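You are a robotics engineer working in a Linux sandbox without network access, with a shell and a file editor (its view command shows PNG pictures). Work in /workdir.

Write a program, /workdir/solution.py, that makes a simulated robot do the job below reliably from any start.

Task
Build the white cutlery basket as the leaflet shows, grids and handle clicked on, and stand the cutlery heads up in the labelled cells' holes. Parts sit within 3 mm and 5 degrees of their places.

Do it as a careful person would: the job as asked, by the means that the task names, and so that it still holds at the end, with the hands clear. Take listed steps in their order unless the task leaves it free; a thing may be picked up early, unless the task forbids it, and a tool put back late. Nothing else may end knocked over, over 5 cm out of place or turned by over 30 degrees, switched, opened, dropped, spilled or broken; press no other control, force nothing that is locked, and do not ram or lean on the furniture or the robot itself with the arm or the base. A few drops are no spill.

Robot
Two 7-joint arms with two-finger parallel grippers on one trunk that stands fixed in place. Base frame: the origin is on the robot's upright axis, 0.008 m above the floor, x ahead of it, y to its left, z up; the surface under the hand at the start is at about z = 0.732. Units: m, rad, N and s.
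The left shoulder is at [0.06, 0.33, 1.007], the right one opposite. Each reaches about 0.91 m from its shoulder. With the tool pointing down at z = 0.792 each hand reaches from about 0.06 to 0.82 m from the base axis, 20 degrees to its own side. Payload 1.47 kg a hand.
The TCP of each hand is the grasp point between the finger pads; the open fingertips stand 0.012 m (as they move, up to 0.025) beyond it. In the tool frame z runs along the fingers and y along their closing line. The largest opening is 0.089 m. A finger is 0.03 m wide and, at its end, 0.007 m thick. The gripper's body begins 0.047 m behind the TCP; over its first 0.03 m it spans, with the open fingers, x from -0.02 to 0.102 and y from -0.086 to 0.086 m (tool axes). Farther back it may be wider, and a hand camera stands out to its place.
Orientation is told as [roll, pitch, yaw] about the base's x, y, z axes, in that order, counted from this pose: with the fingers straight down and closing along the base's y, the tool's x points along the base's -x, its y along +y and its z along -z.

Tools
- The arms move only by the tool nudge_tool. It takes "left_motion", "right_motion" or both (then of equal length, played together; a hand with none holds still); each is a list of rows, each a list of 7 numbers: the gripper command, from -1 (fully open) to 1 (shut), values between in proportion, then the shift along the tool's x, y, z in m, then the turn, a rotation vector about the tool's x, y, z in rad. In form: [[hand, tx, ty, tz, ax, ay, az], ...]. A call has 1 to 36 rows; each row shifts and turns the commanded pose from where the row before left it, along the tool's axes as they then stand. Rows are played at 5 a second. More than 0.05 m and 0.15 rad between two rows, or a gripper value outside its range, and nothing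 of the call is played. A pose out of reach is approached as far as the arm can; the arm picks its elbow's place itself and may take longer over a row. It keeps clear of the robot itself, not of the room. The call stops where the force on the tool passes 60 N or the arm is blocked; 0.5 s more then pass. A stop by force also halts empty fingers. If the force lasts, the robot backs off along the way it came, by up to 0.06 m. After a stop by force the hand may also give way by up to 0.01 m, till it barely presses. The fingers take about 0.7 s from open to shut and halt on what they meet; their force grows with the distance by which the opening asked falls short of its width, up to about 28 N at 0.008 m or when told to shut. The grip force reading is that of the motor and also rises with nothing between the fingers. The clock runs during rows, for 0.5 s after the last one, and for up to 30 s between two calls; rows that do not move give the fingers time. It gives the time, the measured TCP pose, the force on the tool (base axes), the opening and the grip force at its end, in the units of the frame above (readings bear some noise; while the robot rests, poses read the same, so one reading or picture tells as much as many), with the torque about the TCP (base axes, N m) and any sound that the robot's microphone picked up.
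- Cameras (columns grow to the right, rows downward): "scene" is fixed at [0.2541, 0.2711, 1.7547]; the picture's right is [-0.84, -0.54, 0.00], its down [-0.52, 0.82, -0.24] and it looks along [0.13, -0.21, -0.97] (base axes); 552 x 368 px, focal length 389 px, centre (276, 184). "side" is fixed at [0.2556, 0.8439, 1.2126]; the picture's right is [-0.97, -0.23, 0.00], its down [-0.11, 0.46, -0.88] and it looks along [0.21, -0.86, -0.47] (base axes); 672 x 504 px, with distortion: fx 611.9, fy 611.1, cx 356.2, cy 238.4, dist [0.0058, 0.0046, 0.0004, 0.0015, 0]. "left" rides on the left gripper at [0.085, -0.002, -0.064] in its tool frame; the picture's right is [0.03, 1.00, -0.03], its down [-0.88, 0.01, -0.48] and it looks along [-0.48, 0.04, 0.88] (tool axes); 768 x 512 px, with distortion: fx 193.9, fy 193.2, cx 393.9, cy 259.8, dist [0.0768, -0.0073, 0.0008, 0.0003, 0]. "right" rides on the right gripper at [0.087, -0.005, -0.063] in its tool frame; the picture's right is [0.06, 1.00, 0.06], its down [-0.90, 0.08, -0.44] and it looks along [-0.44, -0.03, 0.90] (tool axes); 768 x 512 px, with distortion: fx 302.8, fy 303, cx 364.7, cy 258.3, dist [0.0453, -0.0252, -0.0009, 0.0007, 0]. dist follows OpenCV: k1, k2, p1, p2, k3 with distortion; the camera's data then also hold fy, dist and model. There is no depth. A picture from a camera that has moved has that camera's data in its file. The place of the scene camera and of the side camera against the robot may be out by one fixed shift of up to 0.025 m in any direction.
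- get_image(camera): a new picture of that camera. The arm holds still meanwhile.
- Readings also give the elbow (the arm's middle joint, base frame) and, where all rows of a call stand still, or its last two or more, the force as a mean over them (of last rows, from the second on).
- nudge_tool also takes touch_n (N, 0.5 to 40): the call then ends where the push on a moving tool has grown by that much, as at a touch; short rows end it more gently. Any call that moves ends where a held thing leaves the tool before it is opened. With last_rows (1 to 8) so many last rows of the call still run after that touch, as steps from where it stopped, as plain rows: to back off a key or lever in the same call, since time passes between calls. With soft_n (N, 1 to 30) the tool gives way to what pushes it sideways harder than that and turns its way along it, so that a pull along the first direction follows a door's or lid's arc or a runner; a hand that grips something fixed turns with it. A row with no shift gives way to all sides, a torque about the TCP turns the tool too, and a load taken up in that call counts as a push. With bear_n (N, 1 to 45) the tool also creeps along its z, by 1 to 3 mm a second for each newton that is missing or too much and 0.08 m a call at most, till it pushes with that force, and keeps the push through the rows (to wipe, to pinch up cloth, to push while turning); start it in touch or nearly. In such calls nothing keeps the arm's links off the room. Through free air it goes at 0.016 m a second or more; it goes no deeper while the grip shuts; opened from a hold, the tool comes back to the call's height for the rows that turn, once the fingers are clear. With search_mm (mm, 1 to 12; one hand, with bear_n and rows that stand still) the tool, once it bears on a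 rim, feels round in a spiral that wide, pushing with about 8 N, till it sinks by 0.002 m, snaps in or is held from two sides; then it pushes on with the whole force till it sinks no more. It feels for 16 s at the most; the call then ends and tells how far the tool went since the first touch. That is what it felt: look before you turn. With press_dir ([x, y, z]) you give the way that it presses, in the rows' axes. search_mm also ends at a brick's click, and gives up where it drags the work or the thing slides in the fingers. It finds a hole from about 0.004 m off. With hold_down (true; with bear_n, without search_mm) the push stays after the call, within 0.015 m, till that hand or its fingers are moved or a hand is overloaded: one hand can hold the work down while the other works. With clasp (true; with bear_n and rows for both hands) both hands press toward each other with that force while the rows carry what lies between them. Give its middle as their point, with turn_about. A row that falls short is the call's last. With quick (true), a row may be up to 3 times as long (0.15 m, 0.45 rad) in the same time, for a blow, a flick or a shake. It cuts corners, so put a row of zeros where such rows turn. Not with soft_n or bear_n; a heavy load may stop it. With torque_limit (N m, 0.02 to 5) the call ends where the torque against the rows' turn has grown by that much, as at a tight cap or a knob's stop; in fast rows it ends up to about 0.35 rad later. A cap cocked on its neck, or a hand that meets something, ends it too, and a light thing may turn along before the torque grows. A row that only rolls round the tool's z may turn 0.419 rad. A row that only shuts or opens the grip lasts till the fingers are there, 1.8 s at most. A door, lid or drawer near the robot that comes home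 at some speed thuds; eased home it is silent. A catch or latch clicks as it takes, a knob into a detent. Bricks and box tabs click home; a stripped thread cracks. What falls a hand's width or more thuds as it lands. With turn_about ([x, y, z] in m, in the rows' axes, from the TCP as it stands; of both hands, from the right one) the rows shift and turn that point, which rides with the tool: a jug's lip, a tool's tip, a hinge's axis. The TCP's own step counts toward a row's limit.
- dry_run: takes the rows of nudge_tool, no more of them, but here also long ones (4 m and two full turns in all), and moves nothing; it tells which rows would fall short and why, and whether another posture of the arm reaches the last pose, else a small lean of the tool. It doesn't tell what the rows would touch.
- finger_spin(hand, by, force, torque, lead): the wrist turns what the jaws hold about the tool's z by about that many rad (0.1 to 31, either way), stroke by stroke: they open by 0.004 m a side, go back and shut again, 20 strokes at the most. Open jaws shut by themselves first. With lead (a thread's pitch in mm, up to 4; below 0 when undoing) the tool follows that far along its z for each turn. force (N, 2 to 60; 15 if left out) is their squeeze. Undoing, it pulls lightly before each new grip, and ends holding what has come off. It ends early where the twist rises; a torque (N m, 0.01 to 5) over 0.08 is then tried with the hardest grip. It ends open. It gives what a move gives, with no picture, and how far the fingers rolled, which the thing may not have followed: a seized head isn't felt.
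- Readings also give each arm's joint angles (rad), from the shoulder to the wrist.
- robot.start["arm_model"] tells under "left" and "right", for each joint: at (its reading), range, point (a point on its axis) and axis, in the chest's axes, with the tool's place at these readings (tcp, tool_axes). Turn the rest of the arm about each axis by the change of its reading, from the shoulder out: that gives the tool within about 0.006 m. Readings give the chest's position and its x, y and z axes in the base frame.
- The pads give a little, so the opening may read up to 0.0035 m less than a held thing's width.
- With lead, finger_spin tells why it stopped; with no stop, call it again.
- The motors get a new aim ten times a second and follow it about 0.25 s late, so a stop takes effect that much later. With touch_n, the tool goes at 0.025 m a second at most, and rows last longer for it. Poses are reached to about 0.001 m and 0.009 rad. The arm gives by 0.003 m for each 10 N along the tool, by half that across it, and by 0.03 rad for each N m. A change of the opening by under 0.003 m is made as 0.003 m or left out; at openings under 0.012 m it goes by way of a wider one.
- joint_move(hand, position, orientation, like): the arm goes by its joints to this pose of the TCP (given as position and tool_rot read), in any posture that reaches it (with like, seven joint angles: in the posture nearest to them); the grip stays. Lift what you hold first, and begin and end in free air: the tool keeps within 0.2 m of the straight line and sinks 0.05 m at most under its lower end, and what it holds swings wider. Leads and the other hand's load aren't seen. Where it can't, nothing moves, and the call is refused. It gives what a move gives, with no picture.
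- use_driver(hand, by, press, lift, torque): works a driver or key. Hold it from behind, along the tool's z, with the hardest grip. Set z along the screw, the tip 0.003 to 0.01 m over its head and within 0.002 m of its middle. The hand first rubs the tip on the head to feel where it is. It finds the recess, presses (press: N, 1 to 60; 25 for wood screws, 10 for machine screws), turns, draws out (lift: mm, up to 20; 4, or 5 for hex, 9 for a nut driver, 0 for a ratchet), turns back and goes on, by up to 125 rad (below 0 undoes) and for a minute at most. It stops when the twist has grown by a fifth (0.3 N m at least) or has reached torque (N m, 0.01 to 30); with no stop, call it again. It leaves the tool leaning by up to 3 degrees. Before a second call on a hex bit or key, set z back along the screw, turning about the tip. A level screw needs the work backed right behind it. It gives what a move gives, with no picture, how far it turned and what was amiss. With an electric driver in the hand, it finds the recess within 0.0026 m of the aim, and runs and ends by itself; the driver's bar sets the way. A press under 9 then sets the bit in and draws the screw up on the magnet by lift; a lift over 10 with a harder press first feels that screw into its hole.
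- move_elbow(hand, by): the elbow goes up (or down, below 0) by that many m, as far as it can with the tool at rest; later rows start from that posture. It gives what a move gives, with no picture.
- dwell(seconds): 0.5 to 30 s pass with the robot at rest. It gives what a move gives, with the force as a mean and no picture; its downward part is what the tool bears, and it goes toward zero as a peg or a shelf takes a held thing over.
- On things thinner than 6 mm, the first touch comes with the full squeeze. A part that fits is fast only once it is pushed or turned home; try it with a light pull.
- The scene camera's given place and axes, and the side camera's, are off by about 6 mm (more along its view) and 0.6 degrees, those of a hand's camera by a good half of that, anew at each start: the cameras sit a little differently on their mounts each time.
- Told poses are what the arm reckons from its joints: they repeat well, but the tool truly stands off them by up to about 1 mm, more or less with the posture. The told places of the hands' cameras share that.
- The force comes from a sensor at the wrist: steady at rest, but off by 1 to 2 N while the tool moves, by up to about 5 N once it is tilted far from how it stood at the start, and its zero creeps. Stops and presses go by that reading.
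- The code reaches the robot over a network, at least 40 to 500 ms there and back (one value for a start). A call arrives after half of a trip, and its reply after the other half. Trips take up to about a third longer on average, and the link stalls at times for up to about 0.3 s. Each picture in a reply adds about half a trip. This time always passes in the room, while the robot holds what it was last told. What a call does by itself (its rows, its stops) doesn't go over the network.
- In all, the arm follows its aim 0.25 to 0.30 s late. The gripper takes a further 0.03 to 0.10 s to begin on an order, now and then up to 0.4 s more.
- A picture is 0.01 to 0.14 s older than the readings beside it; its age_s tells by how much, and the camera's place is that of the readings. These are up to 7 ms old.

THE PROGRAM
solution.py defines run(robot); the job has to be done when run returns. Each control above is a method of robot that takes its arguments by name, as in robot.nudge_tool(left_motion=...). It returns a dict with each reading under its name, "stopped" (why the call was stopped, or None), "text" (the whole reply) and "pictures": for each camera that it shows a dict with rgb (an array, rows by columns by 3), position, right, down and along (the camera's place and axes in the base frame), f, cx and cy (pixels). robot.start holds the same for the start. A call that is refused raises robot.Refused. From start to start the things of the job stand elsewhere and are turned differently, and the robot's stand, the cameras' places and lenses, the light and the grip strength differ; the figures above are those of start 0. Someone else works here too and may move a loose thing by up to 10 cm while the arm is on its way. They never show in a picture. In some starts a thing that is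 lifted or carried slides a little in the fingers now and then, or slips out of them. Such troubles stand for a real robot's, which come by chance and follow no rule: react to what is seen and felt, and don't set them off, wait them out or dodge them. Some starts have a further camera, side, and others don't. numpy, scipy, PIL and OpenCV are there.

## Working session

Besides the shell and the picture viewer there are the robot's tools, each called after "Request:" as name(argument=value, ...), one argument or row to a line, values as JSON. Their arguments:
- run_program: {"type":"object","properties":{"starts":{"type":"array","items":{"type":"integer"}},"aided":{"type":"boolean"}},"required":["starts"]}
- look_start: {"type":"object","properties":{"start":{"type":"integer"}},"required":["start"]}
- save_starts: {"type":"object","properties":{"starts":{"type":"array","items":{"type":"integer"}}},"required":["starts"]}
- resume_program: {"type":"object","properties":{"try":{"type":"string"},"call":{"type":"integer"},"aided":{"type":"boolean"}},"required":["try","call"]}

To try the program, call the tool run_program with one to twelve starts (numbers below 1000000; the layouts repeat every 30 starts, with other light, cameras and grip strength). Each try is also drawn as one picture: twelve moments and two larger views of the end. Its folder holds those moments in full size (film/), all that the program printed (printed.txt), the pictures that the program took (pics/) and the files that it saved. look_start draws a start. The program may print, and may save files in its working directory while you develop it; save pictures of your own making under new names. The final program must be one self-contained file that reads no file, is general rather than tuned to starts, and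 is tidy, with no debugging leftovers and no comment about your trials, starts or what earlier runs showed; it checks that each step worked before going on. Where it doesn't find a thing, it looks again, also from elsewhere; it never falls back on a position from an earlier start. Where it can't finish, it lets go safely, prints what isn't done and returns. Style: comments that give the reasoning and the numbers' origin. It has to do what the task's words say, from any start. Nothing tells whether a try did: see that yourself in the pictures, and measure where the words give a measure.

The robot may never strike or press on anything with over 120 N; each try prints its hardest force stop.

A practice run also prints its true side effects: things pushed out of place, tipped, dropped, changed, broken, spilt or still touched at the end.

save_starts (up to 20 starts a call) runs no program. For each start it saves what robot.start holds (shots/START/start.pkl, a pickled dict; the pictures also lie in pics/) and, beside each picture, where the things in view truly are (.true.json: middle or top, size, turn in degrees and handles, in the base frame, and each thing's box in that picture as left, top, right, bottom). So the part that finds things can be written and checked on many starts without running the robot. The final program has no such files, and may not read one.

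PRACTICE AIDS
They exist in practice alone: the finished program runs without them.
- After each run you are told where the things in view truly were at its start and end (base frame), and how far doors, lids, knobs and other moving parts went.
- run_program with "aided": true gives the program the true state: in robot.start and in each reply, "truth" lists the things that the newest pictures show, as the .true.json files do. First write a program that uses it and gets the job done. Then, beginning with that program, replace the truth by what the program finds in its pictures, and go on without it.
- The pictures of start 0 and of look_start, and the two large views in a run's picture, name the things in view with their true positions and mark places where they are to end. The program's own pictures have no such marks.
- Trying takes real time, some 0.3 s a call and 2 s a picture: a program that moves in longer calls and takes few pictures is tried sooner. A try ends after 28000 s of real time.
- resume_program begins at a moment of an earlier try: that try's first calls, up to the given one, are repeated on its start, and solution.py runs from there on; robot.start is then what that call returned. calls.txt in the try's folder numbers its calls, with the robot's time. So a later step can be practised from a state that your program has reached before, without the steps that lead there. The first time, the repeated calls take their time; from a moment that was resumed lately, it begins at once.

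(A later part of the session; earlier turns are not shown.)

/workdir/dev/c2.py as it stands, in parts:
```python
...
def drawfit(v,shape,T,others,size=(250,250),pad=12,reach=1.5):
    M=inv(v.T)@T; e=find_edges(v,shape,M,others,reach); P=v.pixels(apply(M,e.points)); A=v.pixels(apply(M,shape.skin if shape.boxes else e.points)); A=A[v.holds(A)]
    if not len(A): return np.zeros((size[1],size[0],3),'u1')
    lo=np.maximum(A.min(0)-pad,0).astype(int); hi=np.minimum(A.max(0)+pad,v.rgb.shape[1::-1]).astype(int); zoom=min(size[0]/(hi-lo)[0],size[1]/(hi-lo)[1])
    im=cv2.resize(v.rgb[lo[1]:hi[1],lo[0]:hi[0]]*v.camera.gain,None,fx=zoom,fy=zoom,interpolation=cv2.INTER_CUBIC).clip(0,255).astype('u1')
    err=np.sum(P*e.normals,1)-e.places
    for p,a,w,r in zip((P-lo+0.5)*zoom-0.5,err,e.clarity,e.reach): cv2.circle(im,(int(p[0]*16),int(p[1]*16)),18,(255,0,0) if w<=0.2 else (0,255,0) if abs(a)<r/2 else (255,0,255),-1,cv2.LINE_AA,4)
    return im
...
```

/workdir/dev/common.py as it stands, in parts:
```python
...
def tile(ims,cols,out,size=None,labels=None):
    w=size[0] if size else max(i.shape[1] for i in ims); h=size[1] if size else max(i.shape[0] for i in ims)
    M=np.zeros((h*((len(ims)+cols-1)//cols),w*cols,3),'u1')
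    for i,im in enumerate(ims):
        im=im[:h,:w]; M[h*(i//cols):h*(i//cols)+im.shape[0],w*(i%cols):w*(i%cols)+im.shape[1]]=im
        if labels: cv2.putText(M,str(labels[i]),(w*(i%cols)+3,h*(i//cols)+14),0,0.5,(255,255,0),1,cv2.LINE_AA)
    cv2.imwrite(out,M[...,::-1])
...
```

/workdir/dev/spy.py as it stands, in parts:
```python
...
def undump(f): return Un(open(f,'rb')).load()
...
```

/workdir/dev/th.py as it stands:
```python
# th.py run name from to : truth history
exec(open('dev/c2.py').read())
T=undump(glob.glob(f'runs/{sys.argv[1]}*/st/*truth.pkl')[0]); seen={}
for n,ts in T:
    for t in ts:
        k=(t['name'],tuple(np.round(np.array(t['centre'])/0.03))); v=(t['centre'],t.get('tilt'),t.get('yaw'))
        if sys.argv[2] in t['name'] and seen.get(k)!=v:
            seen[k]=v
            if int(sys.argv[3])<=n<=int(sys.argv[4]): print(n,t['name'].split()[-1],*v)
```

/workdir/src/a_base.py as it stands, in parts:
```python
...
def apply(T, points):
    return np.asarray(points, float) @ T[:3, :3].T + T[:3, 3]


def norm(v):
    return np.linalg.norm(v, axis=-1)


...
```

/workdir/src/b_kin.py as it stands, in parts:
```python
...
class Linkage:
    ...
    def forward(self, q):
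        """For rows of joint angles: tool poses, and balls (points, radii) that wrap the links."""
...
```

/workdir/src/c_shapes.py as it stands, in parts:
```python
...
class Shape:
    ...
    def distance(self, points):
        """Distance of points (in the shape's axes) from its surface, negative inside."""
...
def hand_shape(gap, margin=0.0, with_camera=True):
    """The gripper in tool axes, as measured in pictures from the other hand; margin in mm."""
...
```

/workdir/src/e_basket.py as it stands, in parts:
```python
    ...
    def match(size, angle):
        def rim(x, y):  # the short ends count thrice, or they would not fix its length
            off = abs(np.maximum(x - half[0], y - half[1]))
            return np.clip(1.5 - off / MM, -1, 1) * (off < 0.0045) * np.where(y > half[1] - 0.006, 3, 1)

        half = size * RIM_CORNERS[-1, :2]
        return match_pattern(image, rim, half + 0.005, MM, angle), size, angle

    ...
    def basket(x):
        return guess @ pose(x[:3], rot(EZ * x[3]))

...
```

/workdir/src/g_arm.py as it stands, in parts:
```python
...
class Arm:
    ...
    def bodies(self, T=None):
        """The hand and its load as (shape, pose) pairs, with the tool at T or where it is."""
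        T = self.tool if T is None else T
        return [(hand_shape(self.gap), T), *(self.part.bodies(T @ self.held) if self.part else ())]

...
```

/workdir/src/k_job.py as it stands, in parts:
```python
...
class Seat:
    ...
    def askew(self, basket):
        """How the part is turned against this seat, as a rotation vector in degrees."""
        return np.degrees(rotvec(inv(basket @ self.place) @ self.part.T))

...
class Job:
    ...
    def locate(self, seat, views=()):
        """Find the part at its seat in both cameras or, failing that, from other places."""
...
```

```bash
cd /workdir && cat dev/t52.py dev/t55.py dev/t40.py; sed -n 95,229p src/d_view.py
```

```text
# cutlery locate regression
W=1; exec(open('dev/t51.py').read())
import re
if os.environ.get('X'): exec(open(os.environ['X']).read())
R=[]
for run in sys.argv[1:]:
    for l in open('runs/%s/trace.txt'%run):
        m=re.match(r"(\d+) \S+ locate (fork|spoon|teaspoon).*'true', (\S+), (\S+)\)",l)
        if not m: continue
        f='runs/%s/st/%03d_reg.pkl'%(run,int(m[1]))
        try: S,V,seat=relocate(f)
        except Trouble: print(run,m[1],'LOST'); continue
        off=np.degrees(rotvec(inv(S.basket@seat.place)@seat.part.T)); tl=float(m[3]); ty=float(m[4]); t=norm(off[:2])
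        R.append((t,tl,off[2],ty))
        if (t<4)!=(tl<4) or abs(t-tl)>3 or tl<2 and abs(off[2]-ty)>12: print(run,m[1],m[2],'%.1f/%.0f'%(t,tl),'%.0f/%.0f'%(off[2],ty))
R=np.array(R); u=R[:,1]<1
print(len(R),'upright',u.sum(),'lean err',np.percentile(R[u,0],[50,90,100]),'yaw err',np.percentile(abs(R[u,2]-R[u,3]),[50,90,100]))
import re,sys,glob
for f in sorted(sum((glob.glob('runs/%s_start*/trace.txt'%r) for r in sys.argv[1:]),[])):
    prev=fin=sq=None; out=[]
    for l in open(f):
        m=re.search(r"locate (fork|spoon|teaspoon).*'true', (\S+), (\S+)\)",l)
        if m:
            if sq and (abs(int(prev[3]))>5 or abs(int(m[3]))>2 or 'False' in sq): out.append('%s %s/%s>%s/%s %s %s;'%(m[1][0],prev[3],prev[2],m[3],m[2],fin,sq))
            prev=m; sq=None
        elif ' finish' in l: fin=' '.join(l.split()[3:5])[:1]+l.split()[4] if 'none' not in l else None
        elif ' square' in l: sq=''.join(l.split()[3:]).replace('True','')
    if out: print(f[5:-10],*out)
exec(open('dev/c2.py').read())
ims=[]
for a in sys.argv[1:]:
    run,n=a.split(':')
    S,V,TR=undump(glob.glob('runs/%s/st/%03d_reg.pkl'%(run,int(n)))[0])
    c=S.register(V); print(pq(c))
    others=S.bodies(TR.part)
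    pads=inv(TR.arm.held)@shift(z=fingertip(TR.grip.width)-0.007)
    T,c=fit_pose(TR.kind.shape,TR.part.T,V,others,(5,2.5,1.5,1),(0.003,0.001,0.003,0.01,0.1,0.01),pads); print(pq(c))
    ims+=[drawfit(v,TR.kind.shape,T,others,(400,330),pad=30) for v in V]
tile(ims,min(4,len(ims)),'v/a.png',(400,330))


def brightness(rgb):
    return np.maximum(np.maximum(rgb[..., 0], rgb[..., 1]), rgb[..., 2])


def tint(rgb, colour, camera):
    """A figure that grows toward the named colour, even where blur mixes it with its surroundings."""
    if colour == "black":
        return -brightness(rgb) / 255
    if colour == "grey":
        return -np.maximum(abs(excess(rgb, 0, 2)), abs(excess(rgb, 1, 0)))
    if colour in ("teal", "blue"):  # weighted by brightness, so that glare and shade leave it alike
        return excess(rgb, 2, 0) * np.sqrt(brightness(rgb) / brightness(camera.wood))
    return excess(rgb, 0, 1 if colour == "red" else 2)


def likeness(rgb, colour, camera):
    """How much a 2-d array of white-balanced colours looks like the named one, from 0 to 1.

    The table is greenish and the wood yellowish, so grey, teal and yellow are judged against them.
    """
    def hue_near(degrees, spread):
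        return ramp(abs((hue - degrees + 180) % 360 - 180), spread + 6, spread - 2)

    if colour == "black":
        return ramp(brightness(rgb), 90, 50)
    hue, saturation, value = cv2.split(cv2.cvtColor(rgb.astype(np.float32), cv2.COLOR_RGB2HSV))
    own, table, wood = (tint(c, colour, camera) for c in (rgb, camera.table, camera.wood))
    if colour == "grey":
        tinged = np.maximum(excess(rgb, 0, 2) / excess(camera.wood, 0, 2),
                            excess(rgb, 1, 0) / excess(camera.table, 1, 0))
        return ramp(tinged, 0.8, 0.4) * ramp(saturation, 0.4, 0.25) * ramp(value / brightness(camera.wood), 1.1, 0.8)
    if colour == "teal":
        return hue_near(187, 23) * ramp(own - max(table, 0.05), 0.04, 0.12)
    if colour == "yellow":
        return hue_near(52, 14) * ramp(own - wood, 0.08, 0.2)
    return hue_near({"blue": 226, "red": 352}[colour], 20) * ramp(saturation, 0.2, 0.38) * ramp(value, 20, 40)


Edges = collections.namedtuple("Edges", "points normals places clarity lengths reach")


def find_edges(view, shape, seen_as, others, reach):
    """Look up to `reach` mm across each visible model edge for the picture's edge.

    seen_as takes model points into camera axes. For each model point it returns the edge's normal
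    in the picture, where along it the edge was found and how clearly (0 to 1), how much the point
    counts (less where points crowd in the picture) and the reach in px.
    """
    eye = inv(seen_as)[:3, 3]
    rows = shape.edges(eye, (view.T @ seen_as)[2, :3])
    for side in (-1, 1):  # an edge that barely peeps out from behind another would be taken for that one
        rows = rows[~shape.hides(rows[:, :3], eye + side * 0.02 * norm(eye - rows[:, :3])[:, None] * rows[:, 6:9])]
    rows = rows[view.shows(apply(view.T @ seen_as, rows[:, :3]), others)]
    if len(rows):
        points = apply(seen_as, rows[:, :3])
        reach = np.clip(round(reach * MM * view.focal[0] / np.median(points[:, 2])), 2, 25)
        rows = rows[view.holds(view.pixels(points), reach + 4)]
    if not len(rows):
        return Edges(np.zeros((0, 3)), np.zeros((0, 2)), *np.zeros((4, 0)))
    uv, ahead, outside = (view.pixels(apply(seen_as, rows[:, :3] + 0.1 * MM * d))
                          for d in (0, rows[:, 3:6], rows[:, 6:9]))
    along, look = unit(ahead - uv), rows[:, 9:]
    normals = along[:, ::-1] * [1, -1]
    normals *= np.sign(np.sum(normals * (outside - uv), 1, keepdims=True))
    offsets = np.arange(-reach - 2.5, reach + 2.6, 0.5)
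    line = uv[:, None] + offsets[:, None] * normals[:, None]
    profile = sum(view.colours(line + side * along[:, None]) for side in (-1, 0, 1)) / 3
    slope = profile[:, 4:-6] - profile[:, 6:-4]
    # Blue counts most in brightness: there the white rim differs most from the wood.
    strength = np.where(abs(look) == 1, look * (slope @ [0.3, 0.6, 0.8]), norm(slope))
    score = strength.clip(0)
    if shape.colour:  # colour is more blurred than brightness, so it is read 2.5 px to either side
        like, own = likeness(profile, shape.colour, view.camera), tint(profile, shape.colour, view.camera)
        fitting = np.maximum(like[:, :-10] * (1 - 0.7 * like[:, 10:]),
                             0.7 * ramp(own[:, :-10] - own[:, 10:], 0.03, 0.15))
        score = np.where(look == OUTLINE, score * fitting, score)
    peak = (strength[:, 1:-1] >= strength[:, :-2]) & (strength[:, 1:-1] > strength[:, 2:])
    score, offsets = score[:, 1:-1] * peak, offsets[6:-6]
    best, row = np.argmax(np.sqrt(score) * np.exp(-(offsets / reach) ** 2), 1), np.arange(len(rows))
    before, top, after = (strength[row, best + i] for i in range(3))
    found = offsets[best] + np.clip(0.25 * (before - after) / np.minimum(before - 2 * top + after, -1e-6), -0.3, 0.3)
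    # Grain makes steps of up to 3 grey levels a pixel; from 10 on an edge is certain.
    return Edges(rows[:, :3], normals, np.sum(normals * uv, 1) + found, ramp(score[row, best], 3, 10),
                 ramp(norm(ahead - uv), 0, 0.12), np.full(len(rows), reach))


def solve(misfit, x, spread, cut, weight=1.0):
    """Robust Gauss-Newton steps on a misfit in px; `spread` is how far from 0 x is expected."""
    spread, here = np.asarray(spread, float), misfit(x)
    slopes = np.stack([misfit(x + 1e-6 * e) - here for e in np.eye(len(x))], 1) / 1e-6
    slopes[norm(slopes) > 1e6] = 0
    for _ in range(5):
        error = misfit(x)
        weighted = slopes.T * (weight / (1 + (error / cut) ** 2) ** 2)
        x = x - np.linalg.solve(weighted @ slopes + np.diag(spread ** -2), weighted @ error + x / spread ** 2)
    return x


def fit_edges(terms, placing, spread, reaches, x=None):
    """Fit the unknowns x so that the models' edges lie on those of the pictures.

    terms are (view, shape, things that may hide it); placing(x) gives each term's matrix from
    model to camera axes. Returns x and, for each term, how many edge points fit and how many showed.
    """
    def misfits(x):
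        return [np.sum(term[0].pixels(apply(M, edges.points)) * edges.normals, 1) - edges.places
                for term, M, edges in zip(terms, placing(x), found)]

    x = np.zeros(len(spread)) if x is None else x
    for reach in reaches:
        found = [find_edges(view, shape, M, others, reach) for (view, shape, others), M in zip(terms, placing(x))]
        x = solve(lambda x: np.concatenate(misfits(x)), x, spread, np.concatenate([e.reach for e in found]) / 2,
                  np.concatenate([e.clarity * e.lengths for e in found]))
    return x, np.array([(e.lengths @ ((abs(error) < e.reach / 2) & (e.clarity > 0.2)), e.lengths.sum())
                        for error, e in zip(misfits(x), found)])


def share(counts):
    """The share of edge points that fit; a few points alone prove little."""
    fitting, showing = np.reshape(counts, (-1, 2)).sum(0)
    return fitting / (showing + 5)


def fit_pose(shape, T, views, others, reaches, spread, pivot):
    """Fit one shape's pose; `spread` is the expected shift and turn of `pivot`, a frame in the shape."""
    seen_as, back = [inv(view.T) @ T @ pivot for view in views], inv(pivot)

    def placing(x):
        move = nudged(x) @ back
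        return [M @ move for M in seen_as]

    x, counts = fit_edges([(view, shape, others) for view in views], placing, spread, reaches)
    return T @ pivot @ nudged(x) @ back, counts
```

```bash
cd /workdir && cat dev/t51.py; cat > dev/t68.py <<'E'
exec(open('dev/c2.py').read())
ims=[]
for run,n,i in (('052_start346',800,6),('052_start346',883,11)):
    S,V,_=undump('runs/%s/st/%03d_reg.pkl'%(run,n)); J=undump('runs/%s/st/800_job.pkl'%run); J.rig.look=lambda *a:[]
    seat=J.seats[i]; J.locate(seat,V); print(seat.askew(J.scene.basket))
    for T in (seat.part.T,J.scene.basket@seat.place):
        ims+=[drawfit(v,seat.kind.whole,T,J.scene.bodies(seat.part),(320,400),pad=10) for v in V]
tile(ims,4,'v/a.png',(320,400))
E
python3 dev/t68.py
```

```text
exec(open('dev/c2.py').read())
class FR:
    def __init__(s,V): s.V=list(V); s.arms=[0,1]
    def picture(s,a): return s.V[a]
    def look(s,*a): return []
def relocate(f):
    S,V,seat=undump(f); j=Job.__new__(Job); j.scene=S; j.rig=FR(V); j.locate(seat); return S,V,seat
if __name__=='__main__' and 'W' not in globals():
  ims=[]
  for a in sys.argv[1:]:
    run,n=a.split(':'); S,V,seat=relocate('runs/%s/st/%03d_reg.pkl'%(run,int(n))); P0=S.basket@seat.place
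    print(np.degrees(rotvec(inv(P0)@seat.part.T)),[(apply(inv(P0),v.T[:3,3])*1000).round() for v in V])
    sh=copy.copy(seat.kind.whole); sh.skin=np.vstack([seat.kind.head.skin,[[0,0,0.08]]])
    ims+=[drawfit(v,sh,seat.part.T,S.bodies(seat.part),(300,330),pad=20) for v in V]
  tile(ims,min(4,len(ims)),'v/a.png',(300,330))
[ -0.     0.1  -16.95]
[-1.24 -3.82 -1.02]
```

View /workdir/v/a.png

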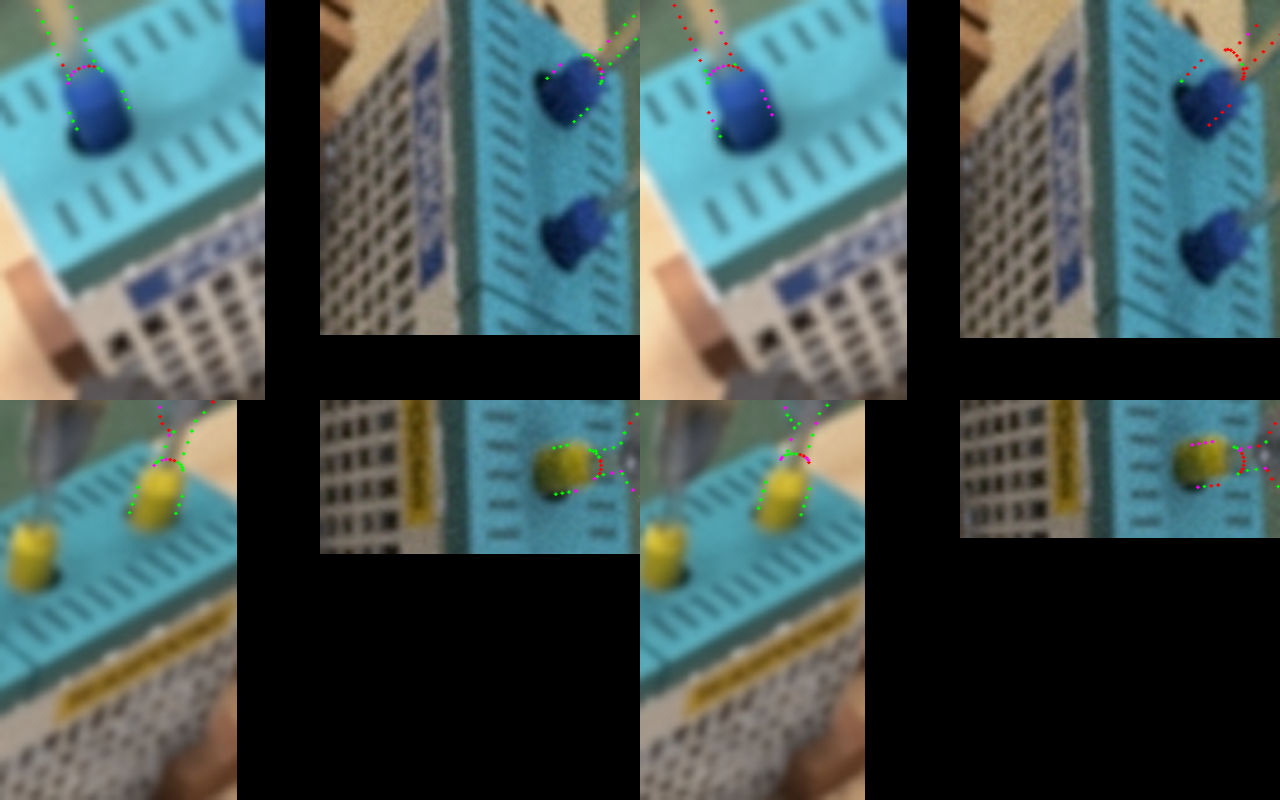

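```bash
cd /workdir && n=$(grep "TROUBLE the fork is not" runs/052_start341/trace.txt | cut -d' ' -f1); awk -v n=$n '$1>=n-40 && $1<=n+30' runs/052_start341/trace.txt | cut -c1-200; python3 dev/th.py 052_start341 'blue fork' $((n-6)) $((n+20)) | cut -c1-80; echo; n=$(grep "passed its limit" runs/052_start342/trace.txt | cut -d' ' -f1); awk -v n=$n '$1>=n-45 && $1<=n+10' runs/052_start342/trace.txt | grep -v " reg " | cut -c1-260
```

```text
252 402s fetched gap 50.0/50.1 t 92:152 [-0.8 -0.3 -0. ]; t 95:212 ; t 93:91 ; t 90:167 [-0.2 -0.1 -0.1]; t 90:198 ; t 82:24 ; t 97:191 [ 0.   0.1 -0.4];
258 411s gauge [ 0.08  1.16 23.7 ] r[0.1 0.2 0.2] F[ 0.3  0.4 -0.1] gap50.0 slid [0.2 0.  1. ] [-0.3 -0.1 -0.1] 87:156/88:117 1 cpu 0.2
259 414s  steer [-0.07  0.37 14.8 ] r[0.1 0.2 0.2] F[-0.1  0.2 -0.2] gap50.0 
261 421s  lower [0.33 0.44 0.7 ] r[0.1 0.2 0.2] F[ 0.6 -0.1  0.3] gap50.0 False
262 422s  lower [0.24 0.61 0.6 ] r[0.3 0.2 0.2] F[0.7 0.  1.9] gap50.0 True
270 435s  press 3.6[-0.  0.  6.] 3.5[-1.  0.  9.] 3.5[-2.  2. 13.] 3.4[-1.  1. 16.] 3.2[-1.  2. 19.] 2.9[-0.  2. 23.] -1.0[ 0.  2. 22.] -0.6[ 1. -0.  2.]
273 441s  let_go [-0.25  0.82 -3.6 ] r[0.7 1.1 0.2] F[0.4 0.  0. ] gap60.5 
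273 441s  insert [-0.25  0.82 -3.6 ] r[0.7 1.1 0.2] F[0.4 0.  0. ] gap60.5 False
275 441s locate grid [-0.   0.1  0.2] [-0.1 -0.1  0.1] 94:168/91:137 ('true', 0, 0) cpu 0.25
275 441s  finish left 0.0 0 cpu 0.03
291 467s !! nudge_tool {'stopped': 'stopped in row 4 (left hand): the force on the tool passed its limit at 60 N (the readings are from after the stop); the commanded pose is now the measured one', 'heard': 'snap'}
292 468s  press 5.5[-1.  0.  4.] 5.4[-0.  0.  8.] 5.4[-2.  2. 12.] 5.3[-2.  1. 16.] 5.2[-4.  2. 20.] 5.2[-3.  2. 23.] 5.1[-2.  2. 25.] 4.7[-4.  3. 29.] 4.3[-1. -0.  2.]* 4.3[-1. -0.  1.]*
293 470s push_home grid True
295 470s locate grid [-0.1 -0.  -0.2] [ 0.  -0.2  0.1] 91:163/94:127 ('true', 0, 0) cpu 0.23
295 470s PLAN grid left cost 0.0 at [-162.   326.4   -0. ] tilt0 yaw37 open 78.07 to [ 0.  -0.  72.9] tilt0 yaw4 h 0.0 cpu 0.13awk: fatal: cannot open file `473' for reading: No such file or directory
bash: 461
467
473: arithmetic syntax error in expression (error token is "467
473")
```

```bash
cd /workdir && awk '$1>=440 && $1<=530' runs/052_start341/trace.txt | cut -c1-200; python3 dev/th.py 052_start341 'blue fork' 452 490 | cut -c1-80; ls runs/052_start341/st | head -40 | tail -15; python3 dev/t40.py 052_start341:461
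```

```text
440 866s  steer [ 67.88  70.1  210.76] r[-0.4 -1.9  0.1] F[-0.8  0.3 -0.2] gap11.3 
442 866s  reg 87:431/93:116 [-0.07  0.04  0.15] [-0.   0.1 -0.3] [ 0.  -0.2  0.2]
442 866s gauge [ 67.75  70.18 210.62] r[-0.3 -1.9  0.1] F[-0.8  0.3 -0.2] gap11.3 slid [-0.  -0.2  0. ] [-0.   0.  -0.1] 67:35 43 cpu 1.44
444 870s  steer [ 67.75  70.18 210.62] r[-0.3 -1.9  0.1] F[-1.   0.5 -0.2] gap11.3 
446 870s  reg 88:431/94:116 [-0.03  0.03  0.09] [-0.   0.1 -0.3] [ 0.  -0.2  0.2]
446 870s gauge [ 67.78  70.17 210.67] r[-0.3 -1.9  0.1] F[-1.   0.5 -0.2] gap11.3 slid [ 0.1 -0.2 -0.1] [-0.   0.1 -0.1] 67:35 43 cpu 1.32
448 876s  steer [ 67.78  70.17 210.67] r[-0.3 -1.9  0.1] F[-0.9  0.4 -0.2] gap11.3 
450 876s  reg 88:431/92:116 [-0.01 -0.01  0.06] [-0.1  0.1 -0.3] [ 0.1 -0.2  0.2]
450 876s gauge [ 67.76  70.22 210.57] r[-0.2 -1.8  0.1] F[-0.9  0.4 -0.2] gap11.3 slid [ 0.  -0.2 -0.1] [-0.   0.1 -0.2] 60:35 43 cpu 1.44
452 881s  steer [ 67.76  70.22 210.57] r[-0.2 -1.8  0.1] F[-0.9  0.4 -0.1] gap11.3 
454 894s  lower [ 67.76  70.22 210.57] r[-0.2 -1.8  0.1] F[-1.   0.6 -0.1] gap11.3 True
457 897s  reg 88:431/85:81 [-0.1   0.09  0.09] [-0.1  0.2 -0.3] [ 0.1 -0.2  0.2]
457 897s gauge [ 33.25  85.23 244.63] r[ 9.4 20.4  0.1] F[-0.6  0.7 -0.2] gap11.3 slid [ 2.9 -0.1 10.5] [-0.2 24.3 -0.4] 65:29 43 cpu 1.29
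459 913s  steer [-0.41 -0.22 96.33] r[-0.2  0.1 -0. ] F[-0.8  0.3  0.2] gap11.3 
461 913s  reg 78:157/92:409 [ 0.34 -0.17 -0.35] [-0.1  0.3 -0.2] [ 0.1 -0.3  0.5]
461 913s TROUBLE the fork is not to be seen in the fingers blue 32:24; blue 26:20/32:51;
467 924s  reg 80:171/91:408 [ 0.12 -0.01 -0.18] [-0.1  0.3 -0.2] [ 0.1 -0.3  0.4]
467 924s TROUBLE the fork is not to be seen in the fingers blue 0:1/35:20; blue 25:31/32:50;
473 935s  reg 80:169/90:407 [-0.04 -0.07 -0.08] [-0.1  0.3 -0.2] [ 0.1 -0.3  0.3]
473 935s TROUBLE the fork is not to be seen in the fingers blue 0:1/30:24; blue 30:28/29:61;
482 959s  lower [16.14  0.88  1.02] r[0.1 0.4 0. ] F[-0.9  0.5  0.3] gap11.3 False
485 966s  let_go [16.14  0.88  1.02] r[0.1 0.4 0. ] F[-0.9  0.3  0.2] gap23.9 
520 1026s search 4 {'fork': 1} -> 12 cpu 1.52
520 1026s PLAN fork left cost 0.9 at [-69.1  -6.4   6.6] tilt90 yaw-1 open 17.65 to [-0.  66.5  3.9] tilt0 yaw-175 h 39.0 cpu 0.94
520 1026s  park right
455 fork [0.435, 0.132, 1.084] 0 -107.0
458 fork [0.493, 0.208, 1.079] 23 -107.0
459 fork [0.493, 0.208, 0.943] 23 -107.0
462 fork [0.493, 0.208, 0.963] 23 -107.0
463 fork [0.493, 0.208, 0.997] 23 -107.0
464 fork [0.492, 0.208, 0.997] 23 -107.0
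465 fork [0.492, 0.208, 0.953] 23 -107.0
468 fork [0.492, 0.208, 0.974] 23 -107.0
469 fork [0.493, 0.208, 0.998] 23 -107.0
470 fork [0.493, 0.209, 0.998] 23 -107.0
471 fork [0.493, 0.208, 0.953] 23 -107.0
474 fork [0.472, 0.178, 0.958] 23 -107.0
475 fork [0.48, 0.189, 0.95] 36 -79.0
476 fork [0.465, 0.193, 0.936] 57 -42.0
477 fork [0.431, 0.186, 0.917] 79 7.0
478 fork [0.386, 0.163, 0.898] 98 56.0
479 fork [0.338, 0.126, 0.879] 110 94.0
480 fork [0.337, 0.126, 0.88] 110 94.0
481 fork [0.337, 0.127, 0.786] 111 94.0
482 fork [0.336, 0.127, 0.779] 110 94.0
484 fork [0.336, 0.131, 0.761] 90 89.0
438_reg.pkl
442_reg.pkl
446_reg.pkl
450_reg.pkl
457_reg.pkl
461_reg.pkl
467_reg.pkl
473_reg.pkl
486_job.pkl
520_search.pkl
555_reg.pkl
563_reg.pkl
583_job.pkl
583_reg.pkl
617_reg.pkl
26:20/84:112/25:1/74:22/49:6/96:145/61:31/92:127/86:98
15:32/49:33
```

View /workdir/v/a.png

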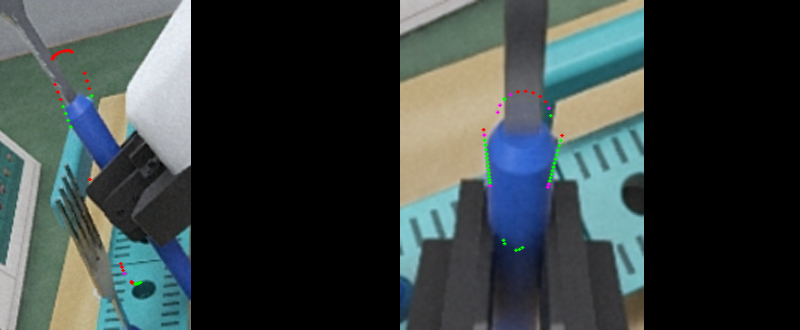

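```bash
cd /workdir && awk '$1>=395 && $1<=439' runs/052_start341/trace.txt | cut -c1-250; python3 - <<'E'
exec(open('dev/c2.py').read())
import glob
d='runs/052_start341'
qs=undump(glob.glob(d+'/st/*_qs.pkl')[0]); J=undump(d+'/st/486_job.pkl'); print(J.rig.right.linkage.low,J.rig.right.linkage.high)
for x in qs:
    if 420<=x[0]<=460: print(x[:3],np.array(x[4]),J.rig.right.linkage.forward(x[4])[0][0,:3,3].round(3),J.rig.right.linkage.forward(x[4])[1][0,[0,4]].round(2).tolist())
print(J.rig.left.linkage.forward(x[3])[0][0,:3,3])
E
sed -n 425,437p runs/052_start341/calls.txt | cut -c1-300; cat src/i_plan.py
```

```text
400 788s square True [2.8]
402 788s  reg 88:387/89:136 [-0.37  1.18 -0.47] [ 0.2 -0.   0.3] [-0.2  0.   0.1]
402 788s locate fork [-0.  -0.3  0.5] [-0.1  0.6 -0. ] 82:64/88:44 ('true', 0, 0) cpu 1.94
402 788s PLAN fork right cost 0.64 at [-151.2 -286.2   17.8] tilt90 yaw-175 open 27.65 to [-0.  66.5  3.9] tilt0 yaw-175 h 35.0 cpu 3.76
402 788s  park left
420 827s  post True [  56. -172.  270.] cpu 0.45
429 847s fetched gap 11.3/11.7 b 83:73 [-0.5 -0.1  0. ]; r 93:74 ; r 92:70 ; y 91:69 ; y 91:71 ; b 67:77 [-0.2  0.3 -0. ]; r 90:80 ; r 85:48 ; y 77:35 ; y 83:85 ; b 81:75 [-1.6 -0.1  0. ];
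438 860s  reg 90:415/94:117 [-0.02 -0.66  0.24] [-0.   0.2 -0.4] [ 0.  -0.2  0.2]
438 860s gauge [ 67.75  69.95 210.66] r[-0.5 -1.9  0.2] F[-1.   0.5 -0.1] gap11.3 slid [ 7.9  0.4 -1.3] [-0.1 -2.2 -0.3] 67:35 43 cpu 1.44
[-3.05 -2.02 -3.05 -0.05 -3.05 -1.66 -3.05] [3.05 2.06 3.05 3.16 3.05 3.11 3.05]
(420, 'dwell', None) [ 0.44  0.11 -0.02  1.96  0.04  1.31  0.32] [ 0.46 -0.15  0.94] [[0.14, -0.3, 1.29], [0.45, -0.16, 1.2]]
(421, 'nudge_tool', 'right') [ 0.44  0.11 -0.02  1.96  0.04  1.31  0.32] [ 0.46 -0.15  0.94] [[0.14, -0.3, 1.29], [0.45, -0.16, 1.2]]
(423, 'nudge_tool', 'right') [ 0.43  0.26 -0.01  2.11  0.04  1.01  0.31] [ 0.46 -0.15  0.83] [[0.18, -0.28, 1.28], [0.44, -0.16, 1.08]]
(425, 'nudge_tool', 'right') [ 0.43  0.32 -0.01  2.17  0.05  0.9   0.31] [ 0.45 -0.15  0.79] [[0.19, -0.27, 1.27], [0.44, -0.16, 1.05]]
(427, 'nudge_tool', 'right') [ 0.43  0.31 -0.01  2.17  0.05  0.9   0.31] [ 0.45 -0.15  0.79] [[0.19, -0.27, 1.27], [0.43, -0.16, 1.05]]
(428, 'nudge_tool', 'right') [ 0.43  0.31 -0.01  2.17  0.05  0.9   0.31] [ 0.45 -0.15  0.79] [[0.19, -0.27, 1.27], [0.43, -0.16, 1.05]]
(429, 'nudge_tool', 'right') [ 0.43  0.26 -0.01  2.16  0.05  0.96  0.31] [ 0.45 -0.15  0.81] [[0.17, -0.28, 1.28], [0.43, -0.16, 1.07]]
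(430, 'nudge_tool', 'right') [ 0.42 -0.02 -0.01  2.24  0.04  1.16  0.32] [ 0.41 -0.17  0.9 ] [[0.1, -0.31, 1.3], [0.39, -0.18, 1.16]]
(431, 'joint_move', 'right') [ 0.54  0.07  0.1   2.13 -0.3   1.23  0.78] [ 0.42 -0.14  0.91] [[0.12, -0.29, 1.3], [0.38, -0.1, 1.16]]
(432, 'joint_move', 'right') [ 0.94  0.15 -0.08  2.02 -0.62  1.31  1.22] [ 0.44 -0.09  0.93] [[0.12, -0.25, 1.29], [0.33, -0.01, 1.16]]
(433, 'joint_move', 'right') [ 1.2   0.24 -0.11  1.92 -0.96  1.39  1.67] [0.45 0.01 0.98] [[0.11, -0.22, 1.28], [0.26, 0.07, 1.16]]
(434, 'joint_move', 'right') [ 1.47  0.33 -0.16  1.81 -1.3   1.47  2.13] [0.41 0.12 1.05] [[0.08, -0.19, 1.27], [0.17, 0.13, 1.15]]
(435, 'dwell', None) [ 1.47  0.33 -0.16  1.8  -1.29  1.47  2.12] [0.41 0.12 1.05] [[0.08, -0.19, 1.27], [0.17, 0.13, 1.15]]
(436, 'nudge_tool', 'right') [ 1.45  0.4  -0.16  1.75 -1.3   1.45  2.14] [0.42 0.14 1.04] [[0.09, -0.17, 1.26], [0.18, 0.15, 1.13]]
(439, 'nudge_tool', 'right') [ 1.45  0.4  -0.16  1.75 -1.3   1.45  2.14] [0.42 0.14 1.04] [[0.09, -0.17, 1.26], [0.18, 0.15, 1.13]]
(440, 'nudge_tool', 'right') [ 1.45  0.4  -0.16  1.75 -1.3   1.45  2.14] [0.42 0.14 1.04] [[0.09, -0.17, 1.26], [0.18, 0.15, 1.13]]
(443, 'nudge_tool', 'right') [ 1.45  0.4  -0.16  1.75 -1.3   1.45  2.14] [0.42 0.14 1.04] [[0.09, -0.17, 1.26], [0.18, 0.15, 1.13]]
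(444, 'nudge_tool', 'right') [ 1.45  0.4  -0.16  1.75 -1.3   1.45  2.14] [0.42 0.14 1.04] [[0.09, -0.17, 1.26], [0.18, 0.15, 1.13]]
(447, 'nudge_tool', 'right') [ 1.45  0.4  -0.16  1.75 -1.3   1.45  2.14] [0.42 0.14 1.04] [[0.09, -0.17, 1.26], [0.18, 0.15, 1.13]]
(448, 'nudge_tool', 'right') [ 1.45  0.4  -0.16  1.75 -1.3   1.45  2.14] [0.42 0.14 1.04] [[0.09, -0.17, 1.26], [0.18, 0.15, 1.13]]
(451, 'nudge_tool', 'right') [ 1.45  0.4  -0.16  1.75 -1.3   1.45  2.14] [0.42 0.14 1.04] [[0.09, -0.17, 1.26], [0.18, 0.15, 1.13]]
(452, 'nudge_tool', 'right') [ 1.45  0.4  -0.16  1.75 -1.3   1.45  2.14] [0.42 0.14 1.04] [[0.09, -0.17, 1.26], [0.18, 0.15, 1.13]]
(453, 'nudge_tool', 'right') [ 1.45  0.4  -0.16  1.75 -1.3   1.45  2.14] [0.42 0.14 1.04] [[0.09, -0.17, 1.26], [0.18, 0.15, 1.13]]
(454, 'nudge_tool', 'right') [ 1.45  0.4  -0.16  1.75 -1.3   1.45  2.14] [0.42 0.14 1.04] [[0.09, -0.17, 1.26], [0.18, 0.15, 1.13]]
(455, 'nudge_tool', 'right') [ 1.45  0.37 -0.16  1.74 -1.29  1.46  2.09] [0.42 0.14 1.06] [[0.09, -0.18, 1.26], [0.18, 0.14, 1.15]]
(458, 'nudge_tool', 'right') [ 1.25  0.65 -0.08  1.13 -0.91  1.38  1.71] [0.47 0.21 1.06] [[0.13, -0.12, 1.21], [0.26, 0.2, 1.21]]
(459, 'nudge_tool', 'right') [ 1.25  0.74 -0.1   1.33 -0.97  1.19  1.95] [0.47 0.21 0.93] [[0.14, -0.11, 1.19], [0.27, 0.2, 1.09]]
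[0.39 0.35 1.09]
425 840.0 s nudge_tool
426 840.4 s get_image
427 842.4 s nudge_tool
428 844.5 s nudge_tool
429 847.1 s nudge_tool
430 849.6 s nudge_tool
431 851.4 s joint_move
432 853.1 s joint_move
433 855.0 s joint_move
434 856.6 s joint_move
435 858.1 s dwell
436 860.4 s nudge_tool
437 860.8 s get_image


# ----------------------------------------------------------------------------------------------
# Choosing the hand and the grip
# ----------------------------------------------------------------------------------------------

HOVER = 0.014    # a carried part first stops this far over its goal, as it may have slid in the fingers
STANDOFF = 0.04  # this far from its grip the open hand is clear of the part

# A place and the poses that lead into it, in the basket's axes. A part meets nothing above `mouth`
# and is let go at most `fall` over the place.
Goal = collections.namedtuple("Goal", "place entry mouth fall")
Pick = collections.namedtuple("Pick", "part twin stance way opening")
Put = collections.namedtuple("Put", "goal stance height way opening")
Plan = collections.namedtuple("Plan", "arm grip pick put")


def way_out(space, arm, stance, gap):
    """The clearer of two ways for the open hand to come or go, with its clearance and end stance."""
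    ways = [(0.0, None, None)]
    for way in (-stance.T[:3, 2], EZ)[:2 if stance.T[2, 2] < -0.3 else 1]:
        poses = [pose(way * d) @ stance.T for d in np.linspace(0, STANDOFF, 4)]
        out = space.stance(arm, poses[-1], stance.joints)
        if out:
            ways.append((min(space.gap([(hand_shape(gap), T)]) for T in poses), way, out))
    return max(ways, key=lambda way: min(way[0], 0.006))


def plan_pick(space, arm, part, twin, grip):
    """The cost and the details of taking the part with this grip, or None."""
    T = part.T @ twin @ grip.T
    stance = space.stance(arm, T)
    fits = stance and space.gap([(hand_shape(grip.width), T)]) >= 0
    if not fits or not space.stance(arm, raised(T, 0.12), stance.joints):
        return None
    for spare, need in ((0.028, 0.006), (0.016, 0.004), (0.01, 0.002), (0.006, 0.0003)):
        opening = min(grip.width + spare, WIDEST)
        clearance, way, out = way_out(space, arm, stance, opening)
        if clearance > need:
            return stance.cost + 3 * ramp(need, 0.004, 0), Pick(part, twin, out, way, opening)
    return None


def plan_put(space, arm, goal, grip):
    """The cost and the details of bringing a part in this grip to the goal, or None."""
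    def is_clear(height, opening):
        return space.gap([(hand_shape(gap), raised(T, height)) for gap in (grip.width, opening)]) > 0.5 * MM

    T = space.scene.basket @ goal.place @ grip.T
    hover = space.stance(arm, raised(T, goal.mouth + HOVER))
    if not hover or not space.stance(arm, raised(hover.T, 0.04), hover.joints):
        return None
    for step in (space.scene.basket @ step @ grip.T for step in goal.entry):
        if space.gap([(hand_shape(grip.width), step)]) < 0 or not space.stance(arm, step, hover.joints):
            return None
    for opening in (opening for opening in grip.releases if is_clear(goal.fall, opening)):
        heights = np.arange(0, goal.mouth + HOVER, 0.002)[::-1]
        height = min(itertools.takewhile(lambda height: is_clear(height, opening), heights), default=np.inf)
        height += MM * (height > 0)  # something is in the way there, so keep a margin
        if low := height <= goal.fall and space.stance(arm, raised(T, height), hover.joints):
            clearance, way, _ = way_out(space, arm, low, opening)
            if clearance > 0:
                return max(hover.cost, low.cost) + 25 * height, Put(goal, hover, height, way, opening)
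    return None


def plan_transfer(rig, parts, goals, failed):
    """The best plan that takes one of the parts to one of the goals; plans like failed ones cost more."""
    def complete(option):
        arm, part, twin, grip = option
        pick = plan_pick(spaces[part], arm, part, twin, grip)
        puts = filter(None, (plan_put(spaces[part], arm, goal, grip) for goal in goals))
        put = pick and min(itertools.islice(puts, 2), key=lambda put: put[0], default=None)
        return put and (pick[0] + put[0], Plan(arm, grip, pick[1], put[1]))

    def cost(option):
        arm, part, _, grip = option
        across = ramp(part.middle[1] * np.sign(arm.linkage.shoulder[1]), 0.05, -0.15)
        # The part that is hardest to reach goes first, while the nearest seats are still free.
        handy = ramp(norm(part.middle - arm.linkage.shoulder), 0.68, 0.55) * (part.kind.name == "grid")
        alike = sum(plan.arm is arm and apart(plan.grip.T, grip.T)[1] < 0.15 for plan in failed)
        return grip.cost + 5 * across + 3 * handy + 1.5 * alike

    spaces = {part: Space(rig.scene, rig.scene.bodies(part)) for part in parts}
    options = [(arm, part, twin, grip) for arm in rig.arms for part in parts for twin in part.kind.twins[::2]
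               for grip in part.kind.grips if (part.T @ twin @ grip.T)[2, 2] < 0.15]
    return cheapest(((cost(option), option) for option in options), complete)


def plan_finish(rig, part, place, mouth, failed=()):
    """The best (arm, grip, stance over it) for the last touch to a part in its place, or None."""
    def cost(grip):
        # A finger that brushes a neighbouring head turns it, and those stand up to 2 mm off their places.
        clearance = space.gap([(hand_shape(gap), rig.scene.basket @ place @ grip.T) for gap in {0, grip.width}])
        return grip.cost + 6 * ramp(clearance, 0.006, 0.001) + sum(grip is other for other in failed)

    def complete(option):
        arm, grip = option
        put = plan_put(space, arm, Goal(place, [], mouth, 0), grip)
        return put and (put[0], (arm, grip, put[1].stance))

    space = Space(rig.scene, rig.scene.bodies(part))
    grips = [(cost(grip), grip) for grip in part.kind.finishes]
    return cheapest(((price, (arm, grip)) for price, grip in grips for arm in rig.arms), complete)


def plan_drag(rig, part):
    """The best (arm, stance over it, shift) for shut fingers to draw a lying part into the open, or None."""
    def steps(way):
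        return [pose(way * share) for share in np.linspace(0, 1, 20)]

    def price(way):
        rooms = [space.apart_from(part.bodies(step @ part.T)) for step in steps(way)]
        level = np.ptp([scene.over_top(apply(step, top), border=-0.01) for step in steps(way)]) < MM
        free = level and min(rooms) > min(rooms[0] - MM, 0.003) and rooms[-1] > rooms[0] + 0.01
        return 5 * ramp(rooms[-1], 0.06, 0) + 5 * norm(way) + 5 * way[0] if free else np.inf

    def complete(option):
        arm, T, way = option
        over = space.stance(arm, raised(T, HOVER))
        free = over and all(space.gap([(hand_shape(0), step @ T)]) > 0.002 for step in steps(way)[::3])
        end = free and space.stance(arm, pose(way) @ T, over.joints)
        return end and (max(over.cost, end.cost), (arm, over, way))

    scene, space = rig.scene, Space(rig.scene, rig.scene.bodies(part))
    top = np.append(part.middle[:2], apply(part.T, part.kind.shape.skin)[:, 2].max())
    if scene.over_top(top) > 0.025:
        return None
    ways = [rot(EZ * angle) @ scene.basket[:3, 0] * length
            for angle in np.arange(8) * np.pi / 4 for length in (0.03, 0.06, 0.12, 0.2)]
    presses = [(abs(lean), hand_pose(top, heading, lean) @ shift(0.015 * np.sign(lean), 0, -fingertip(0)))
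               for heading in (0, 1.5, -1.5) for lean in LEANS[:9]]
    return cheapest(((cost + lean, (arm, T, way)) for cost, way in zip(map(price, ways), ways)
                     for lean, T in presses for arm in rig.arms), complete)


def lay_bys(scene, part, rest):
    """Goals on the board's front half with room for the part and the fingers, handiest first."""
    kind, space, goals = part.kind, Space(scene, scene.bodies(part)), []
    for x, y, quarter in itertools.product((-125, -155), sorted(range(-80, 321, 40), key=abs), (0, 2, 1, 3)):
        axes = rot(EZ * quarter * np.pi / 2) @ rest
        T = pose(np.array([x, y, 0]) * scene.unit, axes) @ pose(-kind.shape.skin.mean(0))
        T = raised(T, -apply(T, kind.shape.skin)[:, 2].min())
        distance, angle = apart(part.T, scene.basket @ T)
        helps = angle > 0.5 or distance > 0.03 and rest is kind.rests[0]
        if helps and space.apart_from(part.bodies(scene.basket @ T)) > 0.02:
            goals.append(Goal(T, [], 0.01, 0.007))
    return goals[:12]
```

```bash
cd /workdir && cat > solution.py <<'E'
import numpy as np
def run(robot):
    s=robot.start
    from scipy.spatial.transform import Rotation as R
    A=R.from_euler('xyz',s['right_tool_rot']).as_matrix()@np.diag([-1,1,-1.])
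    def go(d,n,full=False,**k):
        r=robot.nudge_tool(right_motion=n*[[1,*(A.T@np.array(d)/n).round(4),0,0,0]]+2*[[1,0,0,0,0,0,0]],**k)
        print(r['text'] if full else [l for l in r['text'].split('\n') if not l.startswith(('left','right','chest','clock'))],r['right_position'])
    print(s['right_position'])
    print(robot.dry_run(right_motion=[[1,*(A.T@[0.07,0.09,-0.1]),0,0,0]])['text'][:600])
    go([0.07,0.09,-0.1],30,touch_n=4)
    go([0,0,0.02],4)
    go([0.05,0,0],10)
E
```

```text
(no output)
```

Request:
resume_program(
  try="052_start341",
  call=435,
  aided=true,
)

```text
start 341: the program ran to its end; ended at 867 s after 4 calls; force stops 0; side effects: cb fork1 is still touched; picture: runs/053_start341/film.png
truly, at the start (base frame, m): grey divider middle [0.44, 0.363, 0.795], turned -85.0 degrees; grey divider middle [0.444, 0.319, 0.795], turned -85.0 degrees; blue fork middle [0.461, -0.035, 0.772], turned -85.0 degrees; blue fork middle [0.471, -0.148, 0.772], turned -85.0 degrees; red spoon middle [0.472, -0.186, 0.772], turned -85.0 degrees; red spoon middle [0.462, -0.073, 0.772], turned -85.0 degrees; yellow teaspoon middle [0.433, -0.111, 0.77], turned -85.0 degrees; yellow teaspoon middle [0.46, -0.224, 0.772], turned -85.0 degrees; teal grid middle [0.327, 0.494, 0.764], turned 131.0 degrees; teal grid middle [0.302, 0.285, 0.764], turned -83.0 degrees; teal grid middle [0.46, 0.433, 0.764], turned -9.0 degrees; teal handle middle [0.563, 0.407, 0.806], turned -118.0 degrees; white cutlery basket middle [0.506, 0.143, 0.797], turned -85.0 degrees; cutlery basket board middle [0.459, 0.139, 0.76], turned -85.0 degrees
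truly, at the end (base frame, m): grey divider middle [0.503, 0.098, 0.799], turned 95.0 degrees; grey divider middle [0.496, 0.186, 0.799], turned -85.0 degrees; blue fork middle [0.491, 0.251, 0.855], turned -85.0 degrees; blue fork middle [0.486, 0.134, 1.082], turned -107.0 degrees; red spoon middle [0.472, -0.186, 0.772], turned -85.0 degrees; red spoon middle [0.463, -0.073, 0.772], turned -85.0 degrees; yellow teaspoon middle [0.434, -0.112, 0.77], turned -85.0 degrees; yellow teaspoon middle [0.46, -0.225, 0.772], turned -85.0 degrees; teal grid middle [0.492, 0.23, 0.842], turned 95.0 degrees; teal grid middle [0.507, 0.055, 0.842], turned -85.0 degrees; teal grid middle [0.5, 0.142, 0.842], turned 95.0 degrees; teal handle middle [0.533, 0.145, 0.855], turned 95.0 degrees; white cutlery basket middle [0.507, 0.143, 0.797], turned -85.0 degrees; cutlery basket board middle [0.46, 0.139, 0.76], turned -85.0 degrees; basket leaflet middle [0.764, 0.115, 0.876], turned -79.0 degrees
[0.4102, 0.1227, 1.0544]
right hand would fall short: row 1 (row 1: the arm would meet the other arm; short by 0.124 m and 0.0 rad; another posture of the arm reaches the last pose)
[] [0.4218, 0.1384, 1.0368]
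[] [0.4222, 0.1383, 1.0575]
[] [0.4719, 0.1385, 1.0568]
```

```bash
cd /workdir && cat > dev/t69.py <<'E'
exec(open('dev/c2.py').read())
import glob,re
def gaps(J,ql,qr):
    L,R=J.rig.left,J.rig.right
    (Tl,),(bl,),r=L.linkage.forward(ql); (Tr,),(br,),_=R.linkage.forward(qr)
    D=norm(bl[:,None]-br)-r[:,None]-r; h=hand_shape(0.02)
    a=h.distance(apply(inv(Tl),br))-r; b=h.distance(apply(inv(Tr),bl))-r; c=h.distance(apply(inv(Tl)@Tr,h.skin)).min()
    ul=np.linspace(L.linkage.shoulder,bl[0],7); ur=np.linspace(R.linkage.shoulder,br[0],7)
    return 'links %.0f %s Lhand-Rlink %.0f(%d) Rhand-Llink %.0f(%d) hands %.0f upperL %.0f upperR %.0f'%(D.min()*1000,tuple(map(int,np.unravel_index(D.argmin(),D.shape))),a.min()*1000,a.argmin(),b.min()*1000,b.argmin(),c*1000,(norm(ul[:,None]-br)-r-0.06).min()*1000,(norm(ur[:,None]-bl)-r-0.06).min()*1000),br[0],br[4],bl[0],bl[4]
for d in sorted(glob.glob('runs/048_*')+glob.glob('runs/05[12]_*')+sys.argv[1:]):
    qs=undump(glob.glob(d+'/st/*_qs.pkl')[0]); J=undump(glob.glob(d+'/st/*_job.pkl')[0])
    if '341' in d:
        x=[x for x in qs if x[0]==436][0]; print('STUCK',*gaps(J,x[3],x[4]))
    for l in open(d+'/trace.txt'):
        m=re.match(r'(\d+) \S+ REFUSED joint_move (\w+) .*?\[(.*?)\]',l)
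        if m:
            x=[x for x in qs if x[0]<=int(m[1])][-1]; q=np.array(m[3].split(),float)
            print(d[-3:],m[1],m[2],*gaps(J,*((q,x[4]) if m[2]=='left' else (x[3],q))))
E
python3 dev/t69.py
```

```text
322 709 right links 192 (1, 3) Lhand-Rlink 209(7) Rhand-Llink 188(7) hands 105 upperL 54 upperR 289 [ 0.14 -0.13  1.21] [0.08 0.14 0.99] [0.11 0.35 1.3 ] [0.36 0.45 1.07]
334 402 right links 19 (3, 3) Lhand-Rlink 70(0) Rhand-Llink 140(3) hands 85 upperL 184 upperR 64 [ 0.22 -0.12  1.15] [0.43 0.16 1.18] [0.13 0.24 1.28] [0.3  0.04 1.05]
332 482 right links 164 (2, 3) Lhand-Rlink 195(7) Rhand-Llink 166(7) hands 87 upperL 82 upperR 264 [ 0.12 -0.13  1.22] [0.01 0.12 0.99] [-0.04  0.31  1.29] [0.26 0.36 1.12]
332 484 right links 166 (2, 3) Lhand-Rlink 134(7) Rhand-Llink 155(7) hands 49 upperL 87 upperR 278 [ 0.12 -0.14  1.23] [0.08 0.11 0.99] [-0.04  0.31  1.29] [0.26 0.36 1.12]
STUCK links 118 (1, 6) Lhand-Rlink 176(7) Rhand-Llink 100(1) hands 139 upperL 63 upperR 362 [ 0.09 -0.17  1.26] [0.18 0.15 1.13] [0.12 0.37 1.3 ] [0.35 0.53 1.08]
```

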